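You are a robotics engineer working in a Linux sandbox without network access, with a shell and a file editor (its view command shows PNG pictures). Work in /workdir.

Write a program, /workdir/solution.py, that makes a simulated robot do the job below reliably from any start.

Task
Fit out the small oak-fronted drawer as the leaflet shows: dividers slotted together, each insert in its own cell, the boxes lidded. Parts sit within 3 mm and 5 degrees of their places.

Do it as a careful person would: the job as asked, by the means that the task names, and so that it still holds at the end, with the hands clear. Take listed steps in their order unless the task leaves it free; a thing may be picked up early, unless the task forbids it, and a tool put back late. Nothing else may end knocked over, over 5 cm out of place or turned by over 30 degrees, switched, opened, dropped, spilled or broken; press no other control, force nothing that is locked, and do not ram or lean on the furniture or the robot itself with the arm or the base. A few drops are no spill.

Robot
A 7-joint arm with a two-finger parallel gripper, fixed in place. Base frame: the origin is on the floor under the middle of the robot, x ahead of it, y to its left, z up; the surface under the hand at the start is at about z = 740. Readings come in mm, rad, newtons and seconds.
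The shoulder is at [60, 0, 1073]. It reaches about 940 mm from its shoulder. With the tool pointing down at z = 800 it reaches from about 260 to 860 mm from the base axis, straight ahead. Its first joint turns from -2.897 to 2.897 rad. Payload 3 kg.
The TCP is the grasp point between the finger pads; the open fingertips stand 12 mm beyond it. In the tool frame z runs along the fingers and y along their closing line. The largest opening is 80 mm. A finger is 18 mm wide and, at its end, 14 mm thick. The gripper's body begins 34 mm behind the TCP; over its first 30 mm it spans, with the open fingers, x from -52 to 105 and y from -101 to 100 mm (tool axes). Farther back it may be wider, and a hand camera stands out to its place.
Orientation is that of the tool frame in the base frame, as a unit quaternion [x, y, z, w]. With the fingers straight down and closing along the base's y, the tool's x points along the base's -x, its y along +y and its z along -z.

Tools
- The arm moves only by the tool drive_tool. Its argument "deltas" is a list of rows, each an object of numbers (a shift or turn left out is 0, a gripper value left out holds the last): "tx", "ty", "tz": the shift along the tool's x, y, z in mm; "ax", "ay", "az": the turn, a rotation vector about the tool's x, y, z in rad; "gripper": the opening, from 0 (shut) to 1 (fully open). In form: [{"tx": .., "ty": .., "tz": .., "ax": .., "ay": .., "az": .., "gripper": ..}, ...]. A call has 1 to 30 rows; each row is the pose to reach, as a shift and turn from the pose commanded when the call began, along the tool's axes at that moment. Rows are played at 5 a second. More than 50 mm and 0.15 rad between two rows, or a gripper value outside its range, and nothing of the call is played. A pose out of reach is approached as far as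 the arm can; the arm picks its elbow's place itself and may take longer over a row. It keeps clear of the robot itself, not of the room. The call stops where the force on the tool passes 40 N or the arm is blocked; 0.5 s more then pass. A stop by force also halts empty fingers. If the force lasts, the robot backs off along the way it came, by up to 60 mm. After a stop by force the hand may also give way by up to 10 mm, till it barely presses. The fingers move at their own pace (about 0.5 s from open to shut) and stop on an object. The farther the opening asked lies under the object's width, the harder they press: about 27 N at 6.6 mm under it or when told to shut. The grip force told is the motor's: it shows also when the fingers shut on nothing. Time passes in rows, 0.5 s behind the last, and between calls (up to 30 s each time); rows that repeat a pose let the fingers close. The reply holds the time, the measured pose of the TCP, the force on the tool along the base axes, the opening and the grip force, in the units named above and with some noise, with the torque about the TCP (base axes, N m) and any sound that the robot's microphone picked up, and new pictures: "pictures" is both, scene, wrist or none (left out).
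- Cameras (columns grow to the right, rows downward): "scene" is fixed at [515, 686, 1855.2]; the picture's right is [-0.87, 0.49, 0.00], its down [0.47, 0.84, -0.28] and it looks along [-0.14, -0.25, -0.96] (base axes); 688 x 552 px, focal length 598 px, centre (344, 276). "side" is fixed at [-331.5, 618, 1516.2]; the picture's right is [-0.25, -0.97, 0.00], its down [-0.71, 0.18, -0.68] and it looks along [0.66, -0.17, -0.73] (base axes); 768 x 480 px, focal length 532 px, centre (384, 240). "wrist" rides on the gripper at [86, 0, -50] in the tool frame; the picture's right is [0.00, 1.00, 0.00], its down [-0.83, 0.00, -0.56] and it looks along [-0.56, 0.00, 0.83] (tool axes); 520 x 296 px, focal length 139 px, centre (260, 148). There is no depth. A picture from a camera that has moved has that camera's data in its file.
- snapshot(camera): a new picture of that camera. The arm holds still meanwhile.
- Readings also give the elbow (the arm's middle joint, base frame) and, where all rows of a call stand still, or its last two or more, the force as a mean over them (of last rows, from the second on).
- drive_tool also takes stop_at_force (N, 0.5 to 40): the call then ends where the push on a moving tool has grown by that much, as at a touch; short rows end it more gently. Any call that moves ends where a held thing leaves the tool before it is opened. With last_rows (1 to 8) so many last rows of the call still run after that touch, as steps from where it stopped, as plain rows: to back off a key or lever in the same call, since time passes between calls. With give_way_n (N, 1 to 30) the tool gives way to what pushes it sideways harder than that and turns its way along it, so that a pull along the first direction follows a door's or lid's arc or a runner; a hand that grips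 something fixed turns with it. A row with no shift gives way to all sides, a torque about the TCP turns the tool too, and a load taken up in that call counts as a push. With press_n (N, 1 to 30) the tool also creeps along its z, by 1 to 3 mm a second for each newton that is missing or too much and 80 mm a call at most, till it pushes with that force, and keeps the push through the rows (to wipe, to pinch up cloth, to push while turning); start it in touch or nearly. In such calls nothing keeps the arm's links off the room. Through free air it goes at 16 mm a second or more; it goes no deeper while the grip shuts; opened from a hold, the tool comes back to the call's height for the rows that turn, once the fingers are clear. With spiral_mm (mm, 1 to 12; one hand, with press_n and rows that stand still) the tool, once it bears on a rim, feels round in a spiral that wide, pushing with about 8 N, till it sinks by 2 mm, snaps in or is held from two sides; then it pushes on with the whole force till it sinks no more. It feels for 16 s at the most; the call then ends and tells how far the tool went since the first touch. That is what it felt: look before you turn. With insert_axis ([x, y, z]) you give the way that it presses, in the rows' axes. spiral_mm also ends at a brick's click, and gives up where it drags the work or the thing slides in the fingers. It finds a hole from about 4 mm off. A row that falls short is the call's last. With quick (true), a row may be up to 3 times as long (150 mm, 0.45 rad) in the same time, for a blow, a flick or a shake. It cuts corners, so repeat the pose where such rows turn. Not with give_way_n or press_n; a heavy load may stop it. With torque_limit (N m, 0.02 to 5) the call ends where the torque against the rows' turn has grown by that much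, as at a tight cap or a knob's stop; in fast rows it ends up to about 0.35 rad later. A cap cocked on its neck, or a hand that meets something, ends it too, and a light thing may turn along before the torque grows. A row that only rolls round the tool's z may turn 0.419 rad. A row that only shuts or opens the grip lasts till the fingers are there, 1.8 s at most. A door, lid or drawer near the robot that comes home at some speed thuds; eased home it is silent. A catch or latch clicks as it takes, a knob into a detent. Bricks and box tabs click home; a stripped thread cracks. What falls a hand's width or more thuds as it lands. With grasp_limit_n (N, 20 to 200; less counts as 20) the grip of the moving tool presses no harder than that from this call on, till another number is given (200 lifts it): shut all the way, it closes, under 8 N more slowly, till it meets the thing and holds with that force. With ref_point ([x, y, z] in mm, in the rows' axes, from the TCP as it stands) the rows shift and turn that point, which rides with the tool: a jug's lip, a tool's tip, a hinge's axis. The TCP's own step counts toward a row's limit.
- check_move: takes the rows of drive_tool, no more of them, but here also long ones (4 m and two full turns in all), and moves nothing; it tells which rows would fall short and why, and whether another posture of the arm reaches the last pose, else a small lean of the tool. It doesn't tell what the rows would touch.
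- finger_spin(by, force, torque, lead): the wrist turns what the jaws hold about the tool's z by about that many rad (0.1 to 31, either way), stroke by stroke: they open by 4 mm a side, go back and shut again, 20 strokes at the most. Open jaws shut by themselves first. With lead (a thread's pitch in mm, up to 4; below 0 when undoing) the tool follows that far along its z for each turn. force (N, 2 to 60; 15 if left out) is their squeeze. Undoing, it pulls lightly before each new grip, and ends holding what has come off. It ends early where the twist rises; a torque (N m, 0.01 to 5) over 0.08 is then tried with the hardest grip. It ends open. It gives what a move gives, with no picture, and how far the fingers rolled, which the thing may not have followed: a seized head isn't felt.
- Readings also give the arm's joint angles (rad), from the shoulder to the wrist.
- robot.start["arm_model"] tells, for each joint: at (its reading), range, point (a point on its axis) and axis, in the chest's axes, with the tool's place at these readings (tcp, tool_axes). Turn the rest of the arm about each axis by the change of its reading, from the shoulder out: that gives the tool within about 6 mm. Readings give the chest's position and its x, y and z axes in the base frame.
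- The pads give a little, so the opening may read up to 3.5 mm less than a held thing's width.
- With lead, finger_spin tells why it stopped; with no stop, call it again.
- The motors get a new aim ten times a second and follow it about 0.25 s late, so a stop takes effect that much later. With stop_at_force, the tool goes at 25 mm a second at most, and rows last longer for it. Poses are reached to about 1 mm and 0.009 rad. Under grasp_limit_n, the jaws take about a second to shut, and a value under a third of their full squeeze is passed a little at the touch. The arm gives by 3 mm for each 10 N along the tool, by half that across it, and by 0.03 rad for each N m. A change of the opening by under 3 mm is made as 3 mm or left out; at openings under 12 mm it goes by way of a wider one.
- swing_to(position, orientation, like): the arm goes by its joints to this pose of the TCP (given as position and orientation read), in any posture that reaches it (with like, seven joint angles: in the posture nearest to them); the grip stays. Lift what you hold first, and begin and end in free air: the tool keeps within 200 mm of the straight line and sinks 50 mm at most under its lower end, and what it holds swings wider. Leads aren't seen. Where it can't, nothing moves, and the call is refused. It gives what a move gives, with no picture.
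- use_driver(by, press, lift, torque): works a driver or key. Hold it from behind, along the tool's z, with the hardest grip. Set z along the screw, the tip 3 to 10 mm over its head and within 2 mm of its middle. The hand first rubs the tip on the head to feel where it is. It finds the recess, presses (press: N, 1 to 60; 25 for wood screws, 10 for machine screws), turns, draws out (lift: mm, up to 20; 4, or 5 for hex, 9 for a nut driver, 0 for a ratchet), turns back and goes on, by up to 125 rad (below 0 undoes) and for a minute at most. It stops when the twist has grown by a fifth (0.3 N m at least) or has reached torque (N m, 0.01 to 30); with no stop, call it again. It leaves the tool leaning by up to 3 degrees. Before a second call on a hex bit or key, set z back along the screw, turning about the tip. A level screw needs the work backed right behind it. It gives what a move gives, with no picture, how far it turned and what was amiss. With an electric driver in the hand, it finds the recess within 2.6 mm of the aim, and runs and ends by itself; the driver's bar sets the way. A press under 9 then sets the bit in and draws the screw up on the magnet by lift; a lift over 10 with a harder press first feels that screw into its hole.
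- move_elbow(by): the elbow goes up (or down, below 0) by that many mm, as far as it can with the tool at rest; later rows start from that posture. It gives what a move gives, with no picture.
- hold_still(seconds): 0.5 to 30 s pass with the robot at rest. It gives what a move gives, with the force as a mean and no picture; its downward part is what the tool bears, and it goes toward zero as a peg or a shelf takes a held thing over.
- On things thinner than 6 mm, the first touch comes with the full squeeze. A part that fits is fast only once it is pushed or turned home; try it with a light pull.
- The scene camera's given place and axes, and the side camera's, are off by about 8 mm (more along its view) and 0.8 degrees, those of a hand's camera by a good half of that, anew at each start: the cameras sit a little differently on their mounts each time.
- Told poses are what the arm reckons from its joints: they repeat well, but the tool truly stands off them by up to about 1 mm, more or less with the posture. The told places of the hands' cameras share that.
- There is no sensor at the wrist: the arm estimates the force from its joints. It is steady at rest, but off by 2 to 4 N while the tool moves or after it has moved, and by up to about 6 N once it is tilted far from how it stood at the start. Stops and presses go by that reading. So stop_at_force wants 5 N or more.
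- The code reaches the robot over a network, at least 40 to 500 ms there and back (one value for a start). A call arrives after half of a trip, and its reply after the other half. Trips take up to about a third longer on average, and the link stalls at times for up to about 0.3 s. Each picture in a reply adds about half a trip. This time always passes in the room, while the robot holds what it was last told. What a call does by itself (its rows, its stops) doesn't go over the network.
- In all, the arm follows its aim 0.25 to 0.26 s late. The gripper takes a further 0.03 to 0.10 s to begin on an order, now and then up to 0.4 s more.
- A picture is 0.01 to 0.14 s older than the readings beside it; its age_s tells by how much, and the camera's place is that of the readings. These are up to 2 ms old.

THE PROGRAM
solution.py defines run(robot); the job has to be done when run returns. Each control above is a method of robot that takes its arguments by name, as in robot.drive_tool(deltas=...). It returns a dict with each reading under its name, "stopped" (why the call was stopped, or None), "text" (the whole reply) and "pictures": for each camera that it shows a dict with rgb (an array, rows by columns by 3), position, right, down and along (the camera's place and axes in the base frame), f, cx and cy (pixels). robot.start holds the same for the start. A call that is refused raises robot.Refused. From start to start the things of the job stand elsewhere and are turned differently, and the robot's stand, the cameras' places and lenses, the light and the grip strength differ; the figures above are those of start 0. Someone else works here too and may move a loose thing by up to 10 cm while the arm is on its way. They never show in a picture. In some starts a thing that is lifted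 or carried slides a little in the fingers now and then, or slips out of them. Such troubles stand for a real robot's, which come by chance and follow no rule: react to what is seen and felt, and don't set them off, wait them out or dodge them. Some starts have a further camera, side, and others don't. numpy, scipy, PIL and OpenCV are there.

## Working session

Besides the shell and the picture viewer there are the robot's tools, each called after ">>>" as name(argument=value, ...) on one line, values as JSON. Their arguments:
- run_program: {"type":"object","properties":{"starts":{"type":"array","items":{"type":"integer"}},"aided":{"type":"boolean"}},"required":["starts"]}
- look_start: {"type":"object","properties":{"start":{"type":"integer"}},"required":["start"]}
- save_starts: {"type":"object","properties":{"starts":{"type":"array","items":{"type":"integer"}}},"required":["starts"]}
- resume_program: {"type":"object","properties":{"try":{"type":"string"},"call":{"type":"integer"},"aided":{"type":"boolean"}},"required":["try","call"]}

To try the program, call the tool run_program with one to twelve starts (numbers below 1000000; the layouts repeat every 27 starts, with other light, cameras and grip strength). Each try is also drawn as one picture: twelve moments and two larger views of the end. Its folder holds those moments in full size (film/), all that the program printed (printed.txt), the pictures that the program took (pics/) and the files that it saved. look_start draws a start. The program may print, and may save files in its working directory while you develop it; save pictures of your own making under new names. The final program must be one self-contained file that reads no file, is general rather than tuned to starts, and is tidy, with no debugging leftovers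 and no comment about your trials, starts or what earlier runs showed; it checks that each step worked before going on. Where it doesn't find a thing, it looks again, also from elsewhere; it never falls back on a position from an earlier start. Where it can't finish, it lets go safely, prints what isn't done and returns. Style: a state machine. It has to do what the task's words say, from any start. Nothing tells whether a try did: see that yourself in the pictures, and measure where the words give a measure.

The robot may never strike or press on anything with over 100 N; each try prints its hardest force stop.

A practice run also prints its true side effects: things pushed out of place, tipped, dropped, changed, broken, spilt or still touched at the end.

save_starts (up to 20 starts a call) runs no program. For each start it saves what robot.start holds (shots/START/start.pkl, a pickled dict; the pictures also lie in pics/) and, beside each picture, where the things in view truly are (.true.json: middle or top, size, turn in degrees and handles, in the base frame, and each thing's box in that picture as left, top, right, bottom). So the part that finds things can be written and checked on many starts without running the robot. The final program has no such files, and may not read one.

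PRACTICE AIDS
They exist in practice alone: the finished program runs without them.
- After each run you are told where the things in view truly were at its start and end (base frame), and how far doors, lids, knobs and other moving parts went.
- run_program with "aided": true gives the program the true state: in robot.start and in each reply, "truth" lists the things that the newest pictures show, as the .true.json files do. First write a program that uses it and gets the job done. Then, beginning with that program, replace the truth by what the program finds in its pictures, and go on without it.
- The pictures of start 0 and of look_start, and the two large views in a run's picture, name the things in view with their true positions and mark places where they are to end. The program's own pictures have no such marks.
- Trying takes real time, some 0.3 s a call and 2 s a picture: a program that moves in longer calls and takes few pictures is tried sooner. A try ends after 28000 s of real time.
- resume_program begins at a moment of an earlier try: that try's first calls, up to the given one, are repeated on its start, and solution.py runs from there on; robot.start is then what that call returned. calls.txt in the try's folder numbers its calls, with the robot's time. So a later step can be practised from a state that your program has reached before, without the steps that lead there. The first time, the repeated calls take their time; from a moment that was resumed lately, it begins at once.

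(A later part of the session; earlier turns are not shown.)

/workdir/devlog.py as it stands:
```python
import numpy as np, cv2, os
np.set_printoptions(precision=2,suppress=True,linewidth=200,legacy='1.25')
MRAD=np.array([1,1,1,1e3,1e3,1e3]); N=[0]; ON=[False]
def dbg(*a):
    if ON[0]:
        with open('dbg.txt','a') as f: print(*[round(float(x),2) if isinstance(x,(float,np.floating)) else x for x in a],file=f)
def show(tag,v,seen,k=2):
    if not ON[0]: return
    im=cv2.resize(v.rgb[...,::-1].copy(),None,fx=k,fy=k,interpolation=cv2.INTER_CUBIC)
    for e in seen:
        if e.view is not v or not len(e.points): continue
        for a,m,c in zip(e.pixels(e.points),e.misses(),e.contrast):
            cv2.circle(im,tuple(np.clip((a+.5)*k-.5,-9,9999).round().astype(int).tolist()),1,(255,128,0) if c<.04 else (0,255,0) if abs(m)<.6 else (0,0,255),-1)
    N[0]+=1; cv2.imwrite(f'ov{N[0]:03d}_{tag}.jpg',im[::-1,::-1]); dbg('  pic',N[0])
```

View /workdir/v/a.png

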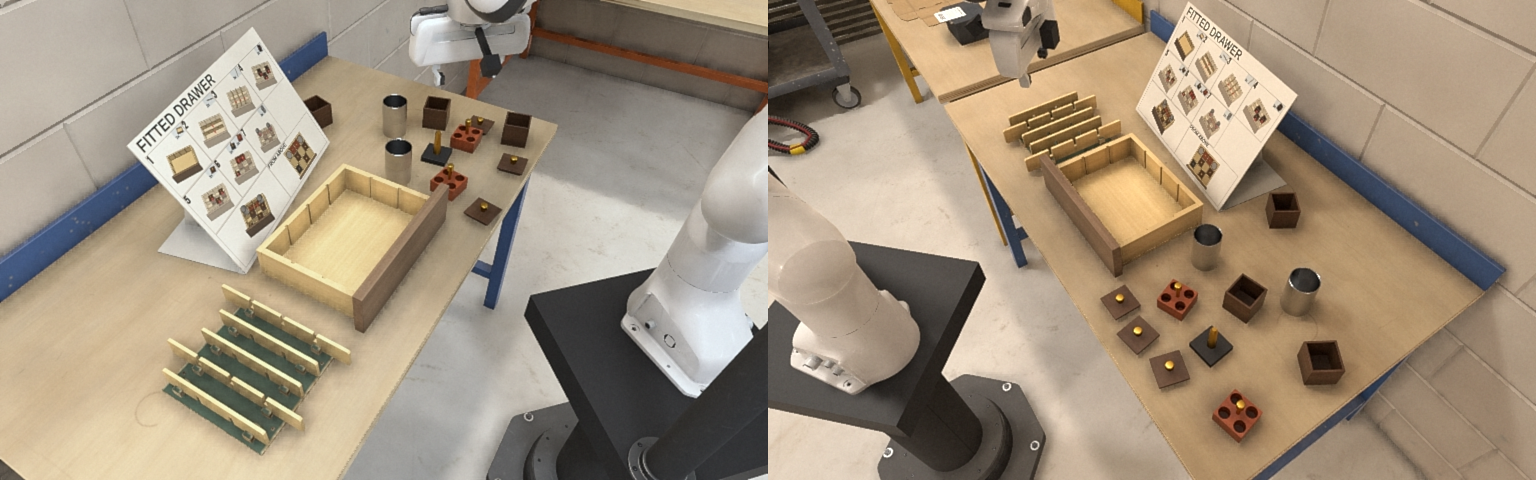

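```bash
cd /workdir && cat build.sh && wc -l src/*.py && cat src/10_geometry.py src/20_shapes.py
```

```text
#!/bin/sh
cd /workdir; cat src/[0-9]*.py > core.py; python3 -c "import core"
   81 src/10_geometry.py
  210 src/20_shapes.py
  148 src/30_vision.py
  133 src/40_find.py
  106 src/50_arm.py
  170 src/60_plan.py
  413 src/70_job.py
 1261 total
import itertools
from typing import NamedTuple

import cv2
import numpy as np
from numpy.linalg import inv as inverse
from scipy.spatial.transform import Rotation

TABLE = 740.0
from devlog import dbg, show, MRAD  #DEV


# ----------------------------------------------------------------- geometry

def frame(position=(0, 0, 0), rotation=None):
    pose = np.eye(4)
    pose[:3, 3] = position
    if rotation is not None:
        pose[:3, :3] = rotation
    return pose


def shift(x=0.0, y=0.0, z=0.0):
    return frame((x, y, z))


def turn(axis, degrees):
    return frame(rotation=Rotation.from_euler(axis, degrees, degrees=True).as_matrix())


def flat(x, y, z, yaw):
    return shift(x, y, z) @ turn("z", yaw)


def place(pose, points):
    return np.asarray(points, float) @ pose[:3, :3].T + pose[:3, 3]


def from_step(step):
    """Pose of a shift (mm) and a rotation vector (rad)."""
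    return frame(step[:3], Rotation.from_rotvec(step[3:]).as_matrix())


def to_step(pose):
    return np.r_[pose[:3, 3], Rotation.from_matrix(pose[:3, :3]).as_rotvec()]


def heading(vector):
    return float(np.degrees(np.arctan2(vector[1], vector[0])))


def lean(pose):
    """Angle between a pose's z axis and the vertical, in degrees."""
    return float(np.degrees(np.arccos(np.clip(pose[2, 2], -1, 1))))


def gap_to(a, b):
    return float(np.linalg.norm(a[:3, 3] - b[:3, 3]))


def corners(boxes):
    """The corners of boxes (rows x0, x1, y0, y1, z0, z1)."""
    return np.array([point for box in boxes for point in itertools.product(*box.reshape(3, 2))])


def box_distance(points, boxes):
    """Signed distance of each point to the nearest box."""
    out = np.maximum(boxes[:, 0::2] - points[:, None], points[:, None] - boxes[:, 1::2])
    return (np.linalg.norm(np.maximum(out, 0), axis=2) + np.minimum(out.max(2), 0)).min(1)


def hidden(eye, points, boxes):
    """Which points are hidden from the eye by any of the boxes."""
    ray = eye - points
    ray = np.where(np.abs(ray) < 1e-9, 1e-9, ray)[:, None]
    a = (boxes[:, 0::2] + 0.15 - points[:, None]) / ray
    b = (boxes[:, 1::2] - 0.15 - points[:, None]) / ray
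    enter, leave = np.minimum(a, b).max(2), np.maximum(a, b).min(2)
    return ((leave > np.maximum(enter, 0)) & (enter < 1)).any(1)


# ------------------------------------------------------------------- shapes

WALL_TOP, FLOOR, PITCH = 66.0, 8.0, 66.0
HALF_WIDTH, HALF_DEPTH, WALL, GROOVE = 129.0, 96.0, 11.7, 3.65
DIVIDER_HEIGHT = 40.0


class Shape:
    """A rigid thing, its origin in the middle of its foot: edges and colours to see, boxes to avoid.

    Its outline is searched for at the given level, and repeats after a turn by `period` degrees.
    """

    def __init__(self, kind, level, period, spacing=3.0):
        self.kind, self.level, self.period, self.spacing = kind, level, period, spacing
        self.spots = {}  # colour: points
        self.edges = np.zeros((0, 10))  # point, tangent, direction of the brighter side, length
        self.boxes = np.zeros((0, 6))
        self.hull = np.zeros((0, 3))  # points on the surface

    def line(self, a, b, bright=(0, 0, 0), least=2):
        a, b = np.array(a, float), np.array(b, float)
        length = np.linalg.norm(b - a)
        tangent, trim = (b - a) / length, min(2.0, length / 5)
        points = np.linspace(a + trim * tangent, b - trim * tangent, max(least, int(length / self.spacing)))
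        rest = np.tile(np.r_[tangent, bright, length / len(points)], (len(points), 1))
        self.edges = np.vstack([self.edges, np.c_[points, rest]])

    def circle(self, centre, radius, bright=0):
        angle = np.linspace(0, 2 * np.pi, int(2 * np.pi * radius / self.spacing), endpoint=False)
        out = np.c_[np.cos(angle), np.sin(angle), 0 * angle]
        along = np.c_[-out[:, 1], out[:, 0], out[:, 2]]
        self.edges = np.vstack([self.edges, np.c_[centre + radius * out, along, bright * out, 0 * angle + self.spacing]])

    def square(self, half, z, bright=0):
        for s in (-1, 1):
            self.line((-half, s * half, z), (half, s * half, z), (0, s * bright, 0))
            self.line((s * half, -half, z), (s * half, half, z), (s * bright, 0, 0))

    def cuboid(self, half, low, high):
        self.square(half, low)
        self.square(half, high)
        for x, y in itertools.product((-half, half), repeat=2):
            self.line((x, y, low), (x, y, high))
        self.solid((-half, half), (-half, half), (low, high))

    def paint(self, colour, xs, ys, zs):
        points = np.array(list(itertools.product(xs, ys, zs)), float)
        self.spots[colour] = np.vstack([self.spots.get(colour, points[:0]), points])

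    def solid(self, xs, ys, zs):
        box = np.r_[sorted(xs), sorted(ys), sorted(zs)]
        self.boxes = np.vstack([self.boxes, box])
        ticks = [np.linspace(a, b, 2 + int((b - a) / 10)) for a, b in box.reshape(3, 2)]
        grid = np.stack(np.meshgrid(*ticks), -1).reshape(-1, 3)
        self.hull = np.vstack([self.hull, grid[box_distance(grid, box[None]) > -0.01]])


def drawer_shape():
    """x runs to the right and y to the back, as seen from the oak front."""
    shape = Shape("drawer", WALL_TOP, 360, spacing=6.0)
    a, b, top = HALF_WIDTH, HALF_DEPTH, WALL_TOP
    for axes, reach, span, grooves in (([0, 1, 2], b, a, (-PITCH, 0, PITCH)),
                                       ([1, 0, 2], a, b, (-PITCH / 2, PITCH / 2))):
        def at(*point, axes=axes):
            return [point[k] for k in axes]

        cuts = np.r_[-span, np.add.outer(grooves, (-GROOVE, GROOVE)).ravel(), span].reshape(-1, 2)
        for s in (-1, 1):
            face = s * reach
            for start, end in cuts:
                shape.line(at(start, face, top), at(end, face, top), at(0, s, 0))
                shape.line(at(start, face, FLOOR), at(end, face, FLOOR))
                shape.solid(*at((start, end), (face, face + 4 * s), (0, top)))
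            for groove in grooves:
                shape.line(at(groove - GROOVE, face + 4 * s, top), at(groove + GROOVE, face + 4 * s, top), at(0, s, 0))
                for k in (-1, 1):
                    lip = at(groove + GROOVE * k, face, top)
                    shape.line(at(groove + GROOVE * k, face, FLOOR + 5), lip, at(k, 0, 0))
                    shape.line(at(groove + GROOVE * k, face + 4 * s, top), lip, at(k, 0, 0))
            outer = face + WALL * s
            shape.line(at(-span - WALL, outer, top), at(span + WALL, outer, top))
            shape.solid(*at((-span - WALL, span + WALL), (face + 4 * s, outer), (0, top)))
    back, front, half, high = -108.0, -126.0, 157.0, 95.0
    for y in (back, front):
        shape.line((-half, y, high), (half, y, high))
    for x in (-half, half):
        shape.line((x, back, high), (x, front, high))
        for y in (back, front):
            shape.line((x, y, 10), (x, y, high))
    shape.solid((-half, half), (front, back), (0, high))
    return shape


def divider_shape(kind, length, notches, notched_above):
    shape = Shape(kind, DIVIDER_HEIGHT, 180, spacing=4.0)
    half, top = length / 2, DIVIDER_HEIGHT
    whole = [(-half, half)]
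    pieces = np.r_[-half, np.add.outer(notches, (-GROOVE, GROOVE)).ravel(), half].reshape(-1, 2)
    for spans, heights in zip((whole, pieces) if notched_above else (pieces, whole), ((0, top / 2), (top / 2, top))):
        for start, end in spans:
            shape.solid((start, end), (-3, 3), heights)
            for x, y in itertools.product((start, end), (-3, 3)):
                shape.line((x, y, heights[0]), (x, y, heights[1]))
            for s in (-1, 1):
                if heights[0]:
                    shape.line((start, 3 * s, top), (end, 3 * s, top))
                    x = end if s > 0 else start
                    shape.line((x, -3, top), (x, 3, top), least=5)
                else:
                    shape.line((start, 3 * s, 0), (end, 3 * s, 0))
    for s in (-1, 1):
        shape.line((s * (half - 3), -3, top), (s * (half - 3), 3, top), least=5)
        shape.line((s * half, -3, 0), (s * half, 3, 0), least=5)
    shape.paint("pine", np.linspace(8 - half, half - 8, 8), [0], [top])
    return shape


def box_shape():
    shape = Shape("box", 56.0, 90)
    shape.cuboid(29, 0, 56)
    shape.square(25.5, 56, bright=1)
    shape.paint("hollow", (-18, 0, 18), (-18, 0, 18), [56])
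    shape.paint("walnut", (-29, 29), (-18, 0, 18), (15, 45))
    shape.paint("walnut", (-18, 0, 18), (-29, 29), (15, 45))
    return shape


def lid_shape():
    shape = Shape("lid", 11.6, 90)
    shape.cuboid(29, 6, 11.6)
    shape.solid((-24.5, 24.5), (-24.5, 24.5), (0, 6))
    shape.solid((-8, 8), (-8, 8), (12, 28))
    shape.paint("walnut", (-22, -12, 12, 22), (-22, -12, 12, 22), [11.6])
    shape.paint("brass", (-3, 3), (-3, 3), [28])
    return shape


def block_shape():
    shape = Shape("block", 30.0, 90)
    shape.cuboid(29, 0, 30)
    for x, y in itertools.product((-16, 16), repeat=2):
        shape.circle((x, y, 30), 10.5, bright=1)
    shape.solid((-7, 7), (-7, 7), (30, 68))
    shape.paint("cherry", (-24, -12, 12, 24), (-24, -12, 12, 24), [30])
    return shape


def stand_shape():
    shape = Shape("stand", 13.5, 90)
    shape.cuboid(29, 0, 13.5)
    shape.solid((-9, 9), (-9, 9), (13.5, 72))
    shape.paint("black", (-23, -13, 13, 23), (-23, -13, 13, 23), [13.5])
    shape.paint("brass", (-3, 3), (-3, 3), [72])
    return shape


def cup_shape():
    shape = Shape("cup", 86.0, 0, spacing=2.0)
    shape.circle((0, 0, 86), 27.8, bright=1)
    for angle in np.radians((15, 35, 55, 75)):
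        x, y = 29 * np.cos(angle), 29 * np.sin(angle)
        shape.solid((-x, x), (-y, y), (0, 86))
    shape.paint("steel", (-15, 0, 15), (-15, 0, 15), [86])
    return shape


def leaflet_shape():
    """A board that leans back from its lower edge, on a plate."""
    shape = Shape("leaflet", 4.0, 360, spacing=6.0)
    half, length, board = 209.0, 300.0, shift(z=4) @ turn("x", -30)
    corners = place(board, [(-half, 0, length), (-half, 0, 0), (half, 0, 0), (half, 0, length)])
    for a, b, inward in zip(corners, corners[1:], ((1, 0, 0), (0, 0.5, 0.87), (-1, 0, 0))):
        shape.line(a, b, inward)
    for x, z in itertools.product(np.linspace(8 - half, half - 8, 9), (8, 100, 200)):
        shape.paint("paper", *place(board, (x, 0, z))[:, None])
    for low in np.arange(0, length, 30):
        (_, _, z0), (_, y, z1) = place(board, [(0, 0, low), (0, 0, low + 30)])
        shape.solid((-half, half), (y, corners[0, 1] + 4), (z0, z1))
    grid = itertools.product(np.linspace(-half, half, 36), [0], np.linspace(0, length, 31))
    shape.hull = place(board, list(grid))
    return shape


def hand_boxes(gap):
    """The gripper, its camera and the wrist in the tool frame, for an opening."""
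    half = gap / 2
    fingers = [[-w, w, *sorted((s * (half + near), s * (half + far))), low, high]
               for s in (-1, 1)
               for w, near, far, low, high in ((9, 0, 14, -8, 12), (10, 2, 21, -22, -8), (11, 4, 27, -34, -22))]
    return np.array(fingers + [[-19, 19, -102, 102, -50, -34], [-27, 27, -104, 104, -110, -50],
                               [-53, -19, -18, 18, -90, -46], [76, 114, -22, 22, -88, -49],
                               [19, 114, -22, 22, -112, -70], [-55, 55, -95, 55, -290, -110]], float)


DRAWER, LEAFLET = drawer_shape(), leaflet_shape()
SHAPES = {shape.kind: shape for shape in (
    divider_shape("long divider", 265.0, (-PITCH, 0, PITCH), True),
    divider_shape("short divider", 199.0, (-PITCH / 2, PITCH / 2), False),
    box_shape(), lid_shape(), block_shape(), stand_shape(), cup_shape())}


class Body:
    """A shape and where it is believed to be."""

    def __init__(self, shape, pose):
        self.shape, self.pose = shape, pose
        self.kind, self.score = shape.kind, 0.0
```

```bash
cd /workdir && cat src/30_vision.py src/40_find.py
```

```text
# ------------------------------------------------------------------- vision

def spread(across, up, tip, yaw):
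    """Standard deviations of a pose: shifts in mm, turns in degrees."""
    return np.r_[across, across, up, np.radians([tip, tip, yaw])]


ON_TABLE = spread(20, 0, 0, 20)
CAMERA_SLACK = spread(0.7, 0.7, 0.15, 0.15)


class View:
    """One picture, with the pose of its camera and, for the wrist camera, of the hand."""

    def __init__(self, picture, mount=None, hand_in_camera=None, gap=0.0):
        self.rgb = picture["rgb"]
        self.image = cv2.GaussianBlur((self.rgb.astype(np.float32) / 255) ** 2.2, (0, 0), 0.6)
        self.logs = np.log(cv2.GaussianBlur(self.rgb.astype(np.float32), (0, 0), 0.5) + 8)
        self.table_colour = None
        axes = Rotation.from_matrix(np.c_[picture["right"], picture["down"], picture["along"]])
        self.told = frame(picture["position"], axes.as_matrix())
        self.pose = self.told if mount is None else self.told @ mount
        self.focal = picture["f"]
        self.centre = np.array([picture["cx"], picture["cy"]]) - 0.5
        self.hand_in_camera, self.gap = hand_in_camera, gap

    def project(self, points):
        """Pixels and depths of points of the base frame."""
        local = place(inverse(self.pose), points)
        depth = np.maximum(local[..., 2], 1e-3)
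        return self.centre + self.focal * local[..., :2] / depth[..., None], depth

    def sees(self, points, bodies=()):
        pixels, depth = self.project(points)
        size = np.array(self.rgb.shape[1::-1])
        seen = (depth > 25) & (pixels > 4).all(1) & (pixels < size - 5).all(1)
        screens = [(body.pose, body.shape.boxes) for body in bodies]
        if self.hand_in_camera is not None:
            screens.append((self.pose @ self.hand_in_camera, hand_boxes(self.gap)[:7] + [-2, 2] * 3))
        for pose, boxes in screens:
            back = inverse(pose)
            seen[seen] = ~hidden(place(back, self.pose[:3, 3]), place(back, points[seen]), boxes)
        return seen

    def sample(self, pixels, image=None):
        pixels = np.clip(pixels, -9, 9999).astype(np.float32)
        return cv2.remap(self.image if image is None else image, pixels[..., 0], pixels[..., 1],
                         cv2.INTER_LINEAR if image is not None else cv2.INTER_CUBIC,
                         borderMode=cv2.BORDER_REPLICATE)


class Edges:
    """The edges of a body that a view should show, and where the picture has them."""

    def __init__(self, view, body, scene):
        self.view, self.body = view, body
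        edges = body.shape.edges
        edges = edges[view.sees(place(body.pose, edges[:, :3]), [body] + [b for b in scene if b is not body])]
        pixels, along = self.pixels(edges[:, :3]), self.pixels(edges[:, :3] + edges[:, 3:6])
        length = np.linalg.norm(along - pixels, axis=1)
        keep = length > 0.12
        edges, pixels, along = edges[keep], pixels[keep], ((along - pixels) / (length[:, None] + 1e-9))[keep]
        self.points, self.along = edges[:, :3], along
        self.normal = np.c_[-along[:, 1], along[:, 0]]
        self.polarity = np.sign(((self.pixels(edges[:, :3] + edges[:, 6:9]) - pixels) * self.normal).sum(1))
        self.density = np.minimum(length[keep] * edges[:, 9] / 3, 1)
        self.found, self.contrast = pixels, np.zeros(len(pixels))

    def pixels(self, points):
        return self.view.project(place(self.body.pose, points))[0]

    def measure(self, reach):
        """Finds the nearest strong step in colour across each edge, within reach pixels."""
        if not len(self.points):
            return self
        pixels, steps = self.pixels(self.points), np.arange(-reach - 1, reach + 1.01, 0.25)
        across = pixels[:, None] + steps[:, None] * self.normal[:, None]
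        profile = sum(self.view.sample(across + k * self.along[:, None]) for k in (-1, 0, 1)) / 3
        slope, steps = profile[:, 4:] - profile[:, :-4], steps[2:-2]
        size = np.sqrt((slope ** 2).mean(2)) * (slope.sum(2) * self.polarity[:, None] >= 0)
        peak = size[:, 1:-1] * ((size[:, 1:-1] >= size[:, 2:]) & (size[:, 1:-1] >= size[:, :-2]))
        rows = np.arange(len(pixels))
        best = (peak * np.exp(-0.5 * (steps[1:-1] / (0.6 * reach)) ** 2)).argmax(1)
        before, here, after = (size[rows, best + k] for k in range(3))
        bend = np.minimum(before - 2 * here + after, -1e-6)
        offset = steps[best + 1] + 0.25 * np.clip(0.5 * (before - after) / bend, -1, 1)
        self.found = pixels + offset[:, None] * self.normal
        self.contrast = peak[rows, best] / (profile[rows, best + 3].mean(1) + 0.03) / 2.5
        return self

    def misses(self):
        return ((self.found - self.pixels(self.points)) * self.normal).sum(1)

    def weights(self, scale):
        strength = np.clip((self.contrast - 0.015) / 0.07, 0, 1)
        return self.density * strength ** 2 / (1 + (self.misses() / scale) ** 2) ** 2

    def slopes(self, pose):
        """How far the edges move in the picture for a small step of the body along the axes of pose."""
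        world = place(self.body.pose, self.points)
        local = place(inverse(self.view.pose), world)
        pull = np.c_[self.normal, -(self.normal * local[:, :2]).sum(1) / local[:, 2]]
        pull = self.view.focal / local[:, 2:] * pull @ self.view.pose[:3, :3].T @ pose[:3, :3]
        return np.c_[pull, np.cross(place(inverse(pose), world), pull)]


class Freedom:
    """Lets bodies or cameras step in a fit, along their own axes or a pivot's, with a prior spread."""

    def __init__(self, things, sigma, pivot=None):
        self.things, self.sigma = things, np.asarray(sigma, float)
        self.pivot = np.eye(4) if pivot is None else pivot
        self.step = np.zeros(6)

    def slopes(self, edges):
        if edges.body in self.things:
            return edges.slopes(edges.body.pose @ self.pivot) * self.sigma
        if edges.view in self.things:
            return -edges.slopes(edges.view.pose @ self.pivot) * self.sigma
        return np.zeros((len(edges.points), 6))

    def advance(self, step):
        self.step += step
        for thing in self.things:
            thing.pose = thing.pose @ self.pivot @ from_step(step * self.sigma) @ inverse(self.pivot)


def fit(views, bodies, freedoms, scene=(), reaches=(4, 2.5, 1.5, 1.5)):
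    """Moves what is free until the bodies' edges lie on those in the pictures. Returns the edges."""
    scene = list(dict.fromkeys([*bodies, *scene]))
    for reach in reaches:
        seen = [Edges(view, body, scene).measure(reach) for view in views for body in bodies]
        for scale in (0.8 * reach, 0.55 * reach, 0.4 * reach):
            slopes = np.vstack([np.hstack([free.slopes(edges) for free in freedoms]) for edges in seen])
            weights = np.concatenate([edges.weights(scale) for edges in seen]) / 0.6 ** 2
            misses = np.concatenate([edges.misses() for edges in seen])
            steps = np.linalg.solve(slopes.T @ (slopes * weights[:, None]) + np.eye(slopes.shape[1]),
                                    slopes.T @ (weights * misses) - np.concatenate([f.step for f in freedoms]))
            for free, step in zip(freedoms, steps.reshape(-1, 6)):
                free.advance(step)
    return seen


def support(seen):
    """The share of the expected edges that the pictures bear out."""
    return sum(edges.weights(1.2).sum() for edges in seen) / (sum(edges.density.sum() for edges in seen) + 5)


# ------------------------------------------------------------------ finding

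# Ranges of lightness, log(red / green) and log(blue / green), each against the table's.
COLOURS = {
    "walnut": ((-1.4, -0.25), (0.01, 0.22), (-0.2, 0.16)),
    "hollow": ((-4.0, -0.9), (0.0, 0.6), (-0.5, 0.16)),
    "cherry": ((-4.0, 0.1), (0.28, 2.0), (-2.0, 0.2)),
    "black": ((-2.0, -0.4), (-0.25, -0.04), (0.11, 0.35)),
    "steel": ((-4.0, 1.0), (-0.25, -0.03), (0.11, 0.35)),
    "paper": ((-0.3, 1.0), (-0.25, -0.02), (0.06, 0.35)),
    "brass": ((-1.5, 1.0), (-0.2, 0.4), (-2.0, -0.2)),
    "pine": ((-0.15, 1.0), (-0.18, 0.1), (-0.25, 0.08)),
}


def tones(view, points):
    logs = view.sample(view.project(points)[0][:, None], view.logs)[:, 0]
    return np.c_[logs.mean(1), logs[:, 0] - logs[:, 1], logs[:, 2] - logs[:, 1]]


def table_colour(view, scene):
    """The table's colour in a view, taken from around the drawer (the first body of the scene)."""
    if view.table_colour is None:
        grid = np.stack(np.meshgrid(np.arange(-480, 560, 15), np.arange(-170, 400, 15), [0]), -1).reshape(-1, 3)
        points = place(scene[0].pose, grid)
        points = points[view.sees(points, scene)]
        nearest = np.argsort(np.linalg.norm(points - view.pose[:3, 3], axis=1))[:900]
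        found = tones(view, points[nearest]) if len(points) else np.zeros((1, 3))
        view.table_colour = np.median(found[found[:, 0] >= np.percentile(found[:, 0], 30)], 0)
    return view.table_colour


def colour_match(body, views, scene):
    """How well the pictures show the body's colours where it is believed to be, from 0 to 1."""
    others = [body] + [other for other in scene if other is not body]
    shares = []
    for colour, spots in body.shape.spots.items():
        low, high = np.transpose(COLOURS[colour])
        points, matches = place(body.pose, spots), []
        for view in views:
            seen = points[view.sees(points, others)]
            if len(seen):
                found = tones(view, seen) - table_colour(view, scene)
                excess = (found - np.clip(found, low, high)) / (0.12, 0.03, 0.04)
                matches.extend(np.exp(-0.5 * (excess ** 2).sum(1)))
        shares.append((np.sum(matches) + 0.25) / (len(matches) + 0.5))
    return float(np.mean(shares)) if shares else 1.0


def edge_field(views, scene, grid):
    """The pictures' edges laid onto a level grid, as complex numbers of twice their direction."""
    total, weights = 0, 0
    for view in views:
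        plan = view.sample(view.project(grid)[0], view.logs)
        slope = (cv2.Scharr(plan, -1, 1, 0) + 1j * cv2.Scharr(plan, -1, 0, 1)) / 16
        tensor = (slope ** 2).mean(2)
        coarse = grid[1::3, 1::3]
        points = coarse.reshape(-1, 3)
        weight = view.sees(points, scene) * (300 / np.linalg.norm(points - view.pose[:3, 3], axis=1)) ** 3
        weight = cv2.resize(weight.reshape(coarse.shape[:2]), grid.shape[1::-1])
        total = total + weight * tensor / (np.abs(tensor) + 0.15 ** 2)
        weights = weights + weight
    return total / (weights + 0.05 * weights.max() + 1e-9)


def candidates(shape, views, scene, centre, radius, foot, cell, count):
    """The poses at which the shape's outline fits the pictures best, within radius of a centre."""
    outline = shape.edges[(np.abs(shape.edges[:, 2] - shape.level) < 0.1) & (np.abs(shape.edges[:, 5]) < 0.1)]
    size = np.linalg.norm(outline[:, :2], axis=1).max()
    ticks = np.arange(-radius - size, radius + size, cell)
    grid = np.stack(np.meshgrid(centre[0] + ticks, centre[1] + ticks, [foot + shape.level]), -1)[:, :, 0]
    field = edge_field(views, scene, grid)
    planes = [cv2.GaussianBlur(part.astype(np.float32), (0, 0), 0.6) for part in (field.real, field.imag)]
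    half = int(size / cell) + 2
    yaws = np.arange(0, shape.period, np.degrees(1.2 * cell / size)) if shape.period else np.zeros(1)
    best, best_yaw = np.full(field.shape, -1.0, np.float32), np.zeros(field.shape)
    for yaw in yaws[yaws < 180]:
        turned = turn("z", yaw)
        column, row = (place(turned, outline[:, :3])[:, :2] / cell + half + 0.5).astype(int).T
        along = place(turned, outline[:, 3:6]) @ (1, 1j, 0)
        kernel = np.zeros((2 * half + 1,) * 2, complex)
        np.add.at(kernel, (row, column), -along ** 2 * outline[:, 9] / outline[:, 9].sum())
        score = sum(cv2.filter2D(plane, -1, part.astype(np.float32), borderType=cv2.BORDER_CONSTANT)
                    for plane, part in zip(planes, (kernel.real, kernel.imag)))
        best_yaw[score > best] = yaw
        best = np.maximum(best, score)
    peaks = np.argwhere((best >= cv2.dilate(best, np.ones((3, 3)))) & (best > 0.05))
    peaks = peaks[np.argsort(-best[tuple(peaks.T)])[:count]]
    return [flat(*grid[row, column, :2], foot, best_yaw[row, column] + flip)
            for row, column in peaks for flip in ((0, 180) if shape.period > 180 else (0,))]


def likeness(body, views, scene, reach=1.5):
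    """How well the pictures bear out the body, by its edges and its colours."""
    seen = [Edges(view, body, scene).measure(reach) for view in views]
    return support(seen) * colour_match(body, views, scene)


def refine(body, views, scene, sigma=ON_TABLE, reaches=(4, 2.5, 1.5), loose=True):
    """Fits a body's pose, letting each camera be off a little. Returns its likeness."""
    told = [view.pose for view in views]
    slack = [Freedom([view], CAMERA_SLACK) for view in views if loose]
    seen = fit(views, [body], [Freedom([body], sigma)] + slack, scene, reaches)
    score = support(seen) * colour_match(body, views, scene)
    for view, pose in zip(views, told):
        view.pose = pose
    return score


def overlaps(a, b):
    """Whether two bodies would take up the same room."""
    for one, other in ((a, b), (b, a)):
        points = np.vstack([one.shape.hull[::3], one.shape.boxes.reshape(-1, 3, 2).mean(2)])
        if box_distance(place(inverse(other.pose) @ one.pose, points), other.shape.boxes).min() < -2:
            return True
    return False


def find(shape, views, scene, centre, radius, wanted=1, foot=TABLE, cell=3.0, count=60, enough=0.45):
    """Up to `wanted` bodies of a shape that stand near a centre, clear of the scene, the best first."""
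    guesses = [Body(shape, pose) for pose in candidates(shape, views, scene, centre, radius, foot, cell, count)]
    twins = [other for other in scene if other.shape.level == shape.level]
    guesses = [body for body in guesses if not any(overlaps(body, other) for other in twins)]
    ranked = sorted(guesses, key=lambda body: -likeness(body, views, scene, reach=3))
    scored = [(refine(body, views, scene), k, body) for k, body in enumerate(ranked[:4 + 4 * wanted])]
    found = []
    for score, _, body in sorted(scored, reverse=True):
        body.score = score
        if score > enough and not any(overlaps(body, other) for other in [*scene, *found]):
            found.append(body)
    return found[:wanted]
```

```bash
cd /workdir && cat src/50_arm.py src/60_plan.py
```

```text
# ---------------------------------------------------------------------- arm

SHOULDER = np.array([60.0, 0.0, 1073.0])
STEP_KEYS = ("tx", "ty", "tz", "ax", "ay", "az")


def hand_pose(point, yaw, tilt=0.0):
    """Fingers down at a point. The camera looks toward yaw; tilt leans the fingers that way."""
    return flat(*point, yaw) @ turn("y", 180 - tilt)


def hand_yaw(pose):
    """The hand's yaw, unwrapped to where the last joint has it."""
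    low = heading(pose[:3, 3] - SHOULDER) - 135
    return (heading(pose[:3, 1]) - 90 - low) % 360 + low


def wrist_turn(pose):
    """How far the last joint is turned from where the camera looks away from the shoulder, in degrees."""
    return (heading(place(inverse(pose), SHOULDER)) + 135) % 360 - 135


def reach_margin(pose):
    """How many mm or degrees the arm has to spare at a pose, with its elbow up. Below 0 it falls short."""
    x, y, z = place(inverse(pose), SHOULDER)
    stretch = np.hypot(np.hypot(x, y) - 88, z + 207)
    radius = np.hypot(*(place(pose, (0, 0, -207)) - SHOULDER)[:2])
    return min(715 - stretch, radius - 255, wrist_turn(pose) + 105, 200 - wrist_turn(pose))


def between(a, b, step=40.0):
    """Poses from a (left out) to b, turning the way that the last joint allows."""
    yaws = hand_yaw(a), hand_yaw(b)
    tips = [to_step(turn("z", -yaw) @ pose @ turn("y", 180))[3:] for yaw, pose in zip(yaws, (a, b))]
    angle = np.hypot(np.radians(yaws[1] - yaws[0]), np.linalg.norm(tips[1] - tips[0]))
    count = int(np.ceil(max(gap_to(a, b) / step, angle / 0.125, 1)))
    return [flat(*(a[:3, 3] * (1 - k) + b[:3, 3] * k), yaws[0] * (1 - k) + yaws[1] * k)
            @ from_step(np.r_[0, 0, 0, tips[0] * (1 - k) + tips[1] * k]) @ turn("y", 180)
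            for k in np.arange(1, count + 1) / count]


class Arm:
    """The robot's tools in terms of poses in the base frame."""

    def __init__(self, robot):
        self.robot = robot
        self.mount = np.eye(4)
        self.camera_samples = []
        self.read(robot.start)

    def read(self, reply):
        self.reply = reply
        self.pose = frame(reply["position"], Rotation.from_quat(reply["orientation"]).as_matrix())
        self.gap = reply["finger_gap"]
        self.force = np.array(reply["contact_force"], float)
        self.stopped = reply["stopped"]

    def play(self, poses, opening=None, **options):
        """Plays poses as rows, reckoned from where the hand is. False if the call was stopped."""
        for first in range(0, len(poses), 30):
            rows = [dict(zip(STEP_KEYS, map(float, to_step(inverse(self.pose) @ pose))))
                    for pose in poses[first:first + 30]]
            if opening is not None:
                for row in rows:
                    row["gripper"] = float(np.clip(opening / 80, 0, 1))
            self.read(self.robot.drive_tool(deltas=rows, **options))
            if self.stopped:
                return False
        return True

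    def move(self, *targets, step=40.0, **options):
        """Goes through the targets in straight lines. False if the last was not reached."""
        poses = [self.pose]
        for target in targets:
            poses += between(poses[-1], target, step)
        return self.play(poses[1:] + poses[-1:], **options) and gap_to(self.pose, targets[-1]) < 5

    def raise_elbow(self):
        """Brings the elbow back over the line from the shoulder to the wrist, where it has drifted off."""
        hub = place(self.pose, (0, 0, -207)) - SHOULDER
        aside = place(turn("z", -heading(hub)), np.subtract(self.reply["elbow"], SHOULDER))[1]
        if abs(aside) > 90:
            self.read(self.robot.move_elbow(by=80))
            dbg("elbow", aside, place(turn("z", -heading(hub)), np.subtract(self.reply["elbow"], SHOULDER))[1], self.reply["joint angles"])  #DEV

    def grip(self, opening):
        self.play([self.pose] * 3, opening=opening)

    def view(self, camera="wrist"):
        """A view of the newest picture, or of a new one."""
        if camera not in self.reply["pictures"]:
            self.reply = dict(self.reply, pictures=self.robot.snapshot(camera=camera)["pictures"])
        picture = self.reply["pictures"][camera]
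        if camera != "wrist":
            return View(picture)
        view = View(picture, self.mount, gap=self.gap)
        self.camera_samples.append(to_step(inverse(self.pose) @ view.told))
        view.hand_in_camera = inverse(self.camera)
        return view

    @property
    def camera(self):
        """The wrist camera's pose in the tool frame."""
        return from_step(np.mean(self.camera_samples, 0)) @ self.mount


# ----------------------------------------------------------------- planning

CARRY_HEIGHT = TABLE + 112  # of the lowest point: above the oak front and the cups


class Slot:
    """Where a part belongs, in the drawer's frame."""

    def __init__(self, kind, x, y, yaw=0, foot=FLOOR):
        self.kind, self.pose, self.part, self.tries = kind, flat(x, y, foot, yaw), None, 0

    def __str__(self):
        return f"{self.kind} at ({self.pose[0, 3]:.0f}, {self.pose[1, 3]:.0f})"


def leaflet_steps():
    """The leaflet's steps, in their order."""
    def cell(column, row):
        return (column - 1.5) * PITCH, (row - 1) * PITCH

    boxes = [cell(2, 0), cell(3, 1), cell(1, 1)]
    return ([Slot("long divider", 0, y) for y in (-PITCH / 2, PITCH / 2)]
            + [Slot("short divider", x, 0, 90) for x in (PITCH, 0, -PITCH)]
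            + [Slot("box", *xy) for xy in boxes]
            + [Slot("lid", *xy, foot=FLOOR + 50) for xy in boxes]
            + [Slot("stand", *cell(0, 0)), Slot("block", *cell(1, 2)), Slot("block", *cell(2, 2))]
            + [Slot("cup", *cell(0, 2)), Slot("cup", *cell(3, 2))])


class Grip(NamedTuple):
    height: float  # of the grasp point over the part's foot
    width: float
    yaw_step: float
    offset: float = 0.0  # toward the camera, which then sees a divider's end or notch
    leeway: float = 0.0  # how far off its middle the part may be held to reach it
    drop: float = 3.0  # the most that it may be let go above its seat, to slide the rest of the way


GRIPS = {"long divider": Grip(38, 6, 180, offset=14, drop=21), "short divider": Grip(37, 6, 180, offset=50, drop=9),
         "box": Grip(54, 58, 90, leeway=16), "lid": Grip(26, 16, 15), "block": Grip(60, 14, 15),
         "stand": Grip(60, 15, 15), "cup": Grip(75, 58, 15, leeway=4)}
TILTS = (0, -10, 10, -20, 20, -30, 30, -38, 38, -46)


class Plan(NamedTuple):
    part: Body
    grasp: np.ndarray  # the hand in the part's frame
    opening: float
    twist: float  # of the part against its goal, by its symmetry
    cost: float
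    spot: np.ndarray = None  # a goal on the table, where the part cannot go to its seat at once


def clearance(hand, gap, points, limit=30.0):
    """How far the hand stays from the table and from points of other things, up to a limit."""
    boxes = hand_boxes(gap)
    local = place(inverse(hand), points)
    local = local[(np.abs(local - (30, 0, -139)) < np.add((85, 104, 151), limit)).all(1)]
    room = box_distance(local, boxes).min() if len(local) else limit
    return min(room, limit, place(hand, corners(boxes))[:, 2].min() - TABLE + 4)


def hull_of(bodies):
    return np.vstack([np.zeros((0, 3))] + [place(body.pose, body.shape.hull) for body in bodies])


def approach_room(hand, gap, points):
    """The clearance along a vertical way down to a pose."""
    return min(clearance(shift(z=z) @ hand, gap, points, 14.0) for z in (0, 15, 35, 65))


def least_drop(hand, grip, points):
    """How far above a pose the hand has to stop to keep clear as it lets go. None if that is too far."""
    return next((drop for drop in np.arange(0, grip.drop + 0.1, 1.5)
                 if approach_room(shift(z=drop) @ hand, grip.width + 8, points) >= 1.5), None)


def strain(hand):
    """A cost that grows toward the limits of the arm, and is infinite beyond them."""
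    margin = min(reach_margin(hand), reach_margin(shift(z=100) @ hand))
    return np.inf if margin < 0 else max(20 - margin, 0) / 5 + abs(wrist_turn(hand) - 40) / 100


def grasps(part, barred):
    """Ways to hold a part, as (cost, hand in the part's frame), the cheapest first."""
    grip, options = GRIPS[part.kind], []
    for yaw, tilt in itertools.product(np.arange(0, 360, grip.yaw_step), TILTS):
        height = grip.height + 12 * np.cos(np.radians(tilt)) + 9 * np.sin(np.radians(abs(tilt))) - 12
        for nearer in {0, grip.leeway * np.sign(tilt)}:
            grasp = turn("z", yaw) @ hand_pose((-grip.offset - nearer, 0, height - abs(nearer) / 4), 0, tilt)
            hand = part.pose @ grasp
            tried = sum(gap_to(hand, other) < 6 and np.allclose(hand[:3, :3], other[:3, :3], atol=0.1)
                        for other in barred)
            options.append((strain(hand) + abs(tilt) / 8 + abs(nearer) / 10 + 5 * tried, grasp))
    return sorted((option for option in options if option[0] < np.inf), key=lambda option: option[0])


def plan_move(part, goal, others, barred=()):
    """The best way to take a part and set it at a goal, clear of the others. None if there is none.

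    Barred hand poses have failed before, and are taken only for want of better ones.
    """
    grip, around, with_part = GRIPS[part.kind], hull_of(others), hull_of([part, *others])
    best = None
    for cost, grasp in grasps(part, barred):
        if best and cost >= best.cost:
            break
        room, opening = max((min(approach_room(part.pose @ grasp, grip.width + 2 * side, around),
                                 approach_room(part.pose @ grasp, grip.width + 2 * side, with_part) + 6,
                                 side + 3), grip.width + 2 * side) for side in (11, 6, 4))
        if room < 1.5:
            continue
        cost += (14 - room) / 2.5 + 3 * max(4 - room, 0)
        for twist in np.arange(0, 360, part.shape.period or 30):
            hand = goal @ turn("z", twist) @ grasp
            total, limit = cost + strain(hand), best.cost if best else np.inf
            drop = least_drop(hand, grip, around) if total < limit else None
            if drop is not None and total + drop / 3 < limit:
                best = Plan(part, grasp, opening, twist, total + drop / 3)
    return best


def free_spots(part, others):
    """Free places in easy reach, the nearest first. They lie between things on the table, and so on it."""
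    standing = hull_of([part, *others])
    outline = cv2.convexHull(standing[standing[:, 2] < TABLE + 10, :2].astype(np.float32))
    around, spots = hull_of(others)[:, :2], []
    for step in itertools.product(np.arange(-420, 421, 30.0), repeat=2):
        point = part.pose[:2, 3] + step
        if (np.hypot(*step) > 60 and 400 < np.linalg.norm(point - SHOULDER[:2]) < 780
                and cv2.pointPolygonTest(outline, point.tolist(), False) > 0
                and gap_to(others[0].pose, flat(*point, TABLE, 0)) > 200
                and np.linalg.norm(around - point, axis=1).min() > 56):
            spots.append(flat(*point, TABLE, heading(part.pose[:3, 0])))
    return sorted(spots, key=lambda spot: gap_to(spot, part.pose))


def plan_aside(part, wanted, goal, scene, barred):
    """A way to set a part down elsewhere, after which the wanted part can go to its goal. None if there is none."""
    others = [body for body in scene if body is not part]
    for spot in free_spots(part, others)[:25]:
        plan = plan_move(part, spot, others, barred)
        moved = Body(part.shape, spot)
        after = (moved, goal, others) if part is wanted else (
            wanted, goal, [body for body in [*others, moved] if body is not wanted])
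        if plan and plan_move(*after):
            return plan._replace(spot=spot)
    return None


def plan_step(kind, goal, loose, scene, barred):
    """The next move toward a goal: straight there, or else a part or its neighbour to a better place."""
    parts = [body for body in loose if body.kind == kind]
    plans = [plan_move(part, goal, [body for body in scene if body is not part], barred) for part in parts]
    if any(plans):
        return min(filter(None, plans), key=lambda plan: plan.cost + gap_to(plan.part.pose, goal) / 500)
    pairs = [(body, part) for part in parts for body in loose
             if "divider" not in body.kind and gap_to(body.pose, part.pose) < 200]
    pairs.sort(key=lambda pair: gap_to(pair[0].pose, pair[1].pose))
    return next(filter(None, (plan_aside(*pair, goal, scene, barred) for pair in pairs)), None)


def look_poses(point, distance, yaws, tilts):
    """Hand poses in reach from which the wrist camera looks at a point."""
    for tilt, yaw in itertools.product(tilts, yaws):
        hand = hand_pose(point, heading(point - SHOULDER) + yaw, tilt) @ shift(-86, 0, 50)
        hand = hand @ shift(0.56 * distance, 0, -0.83 * distance)
        if reach_margin(hand) > 10:
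            yield hand
```

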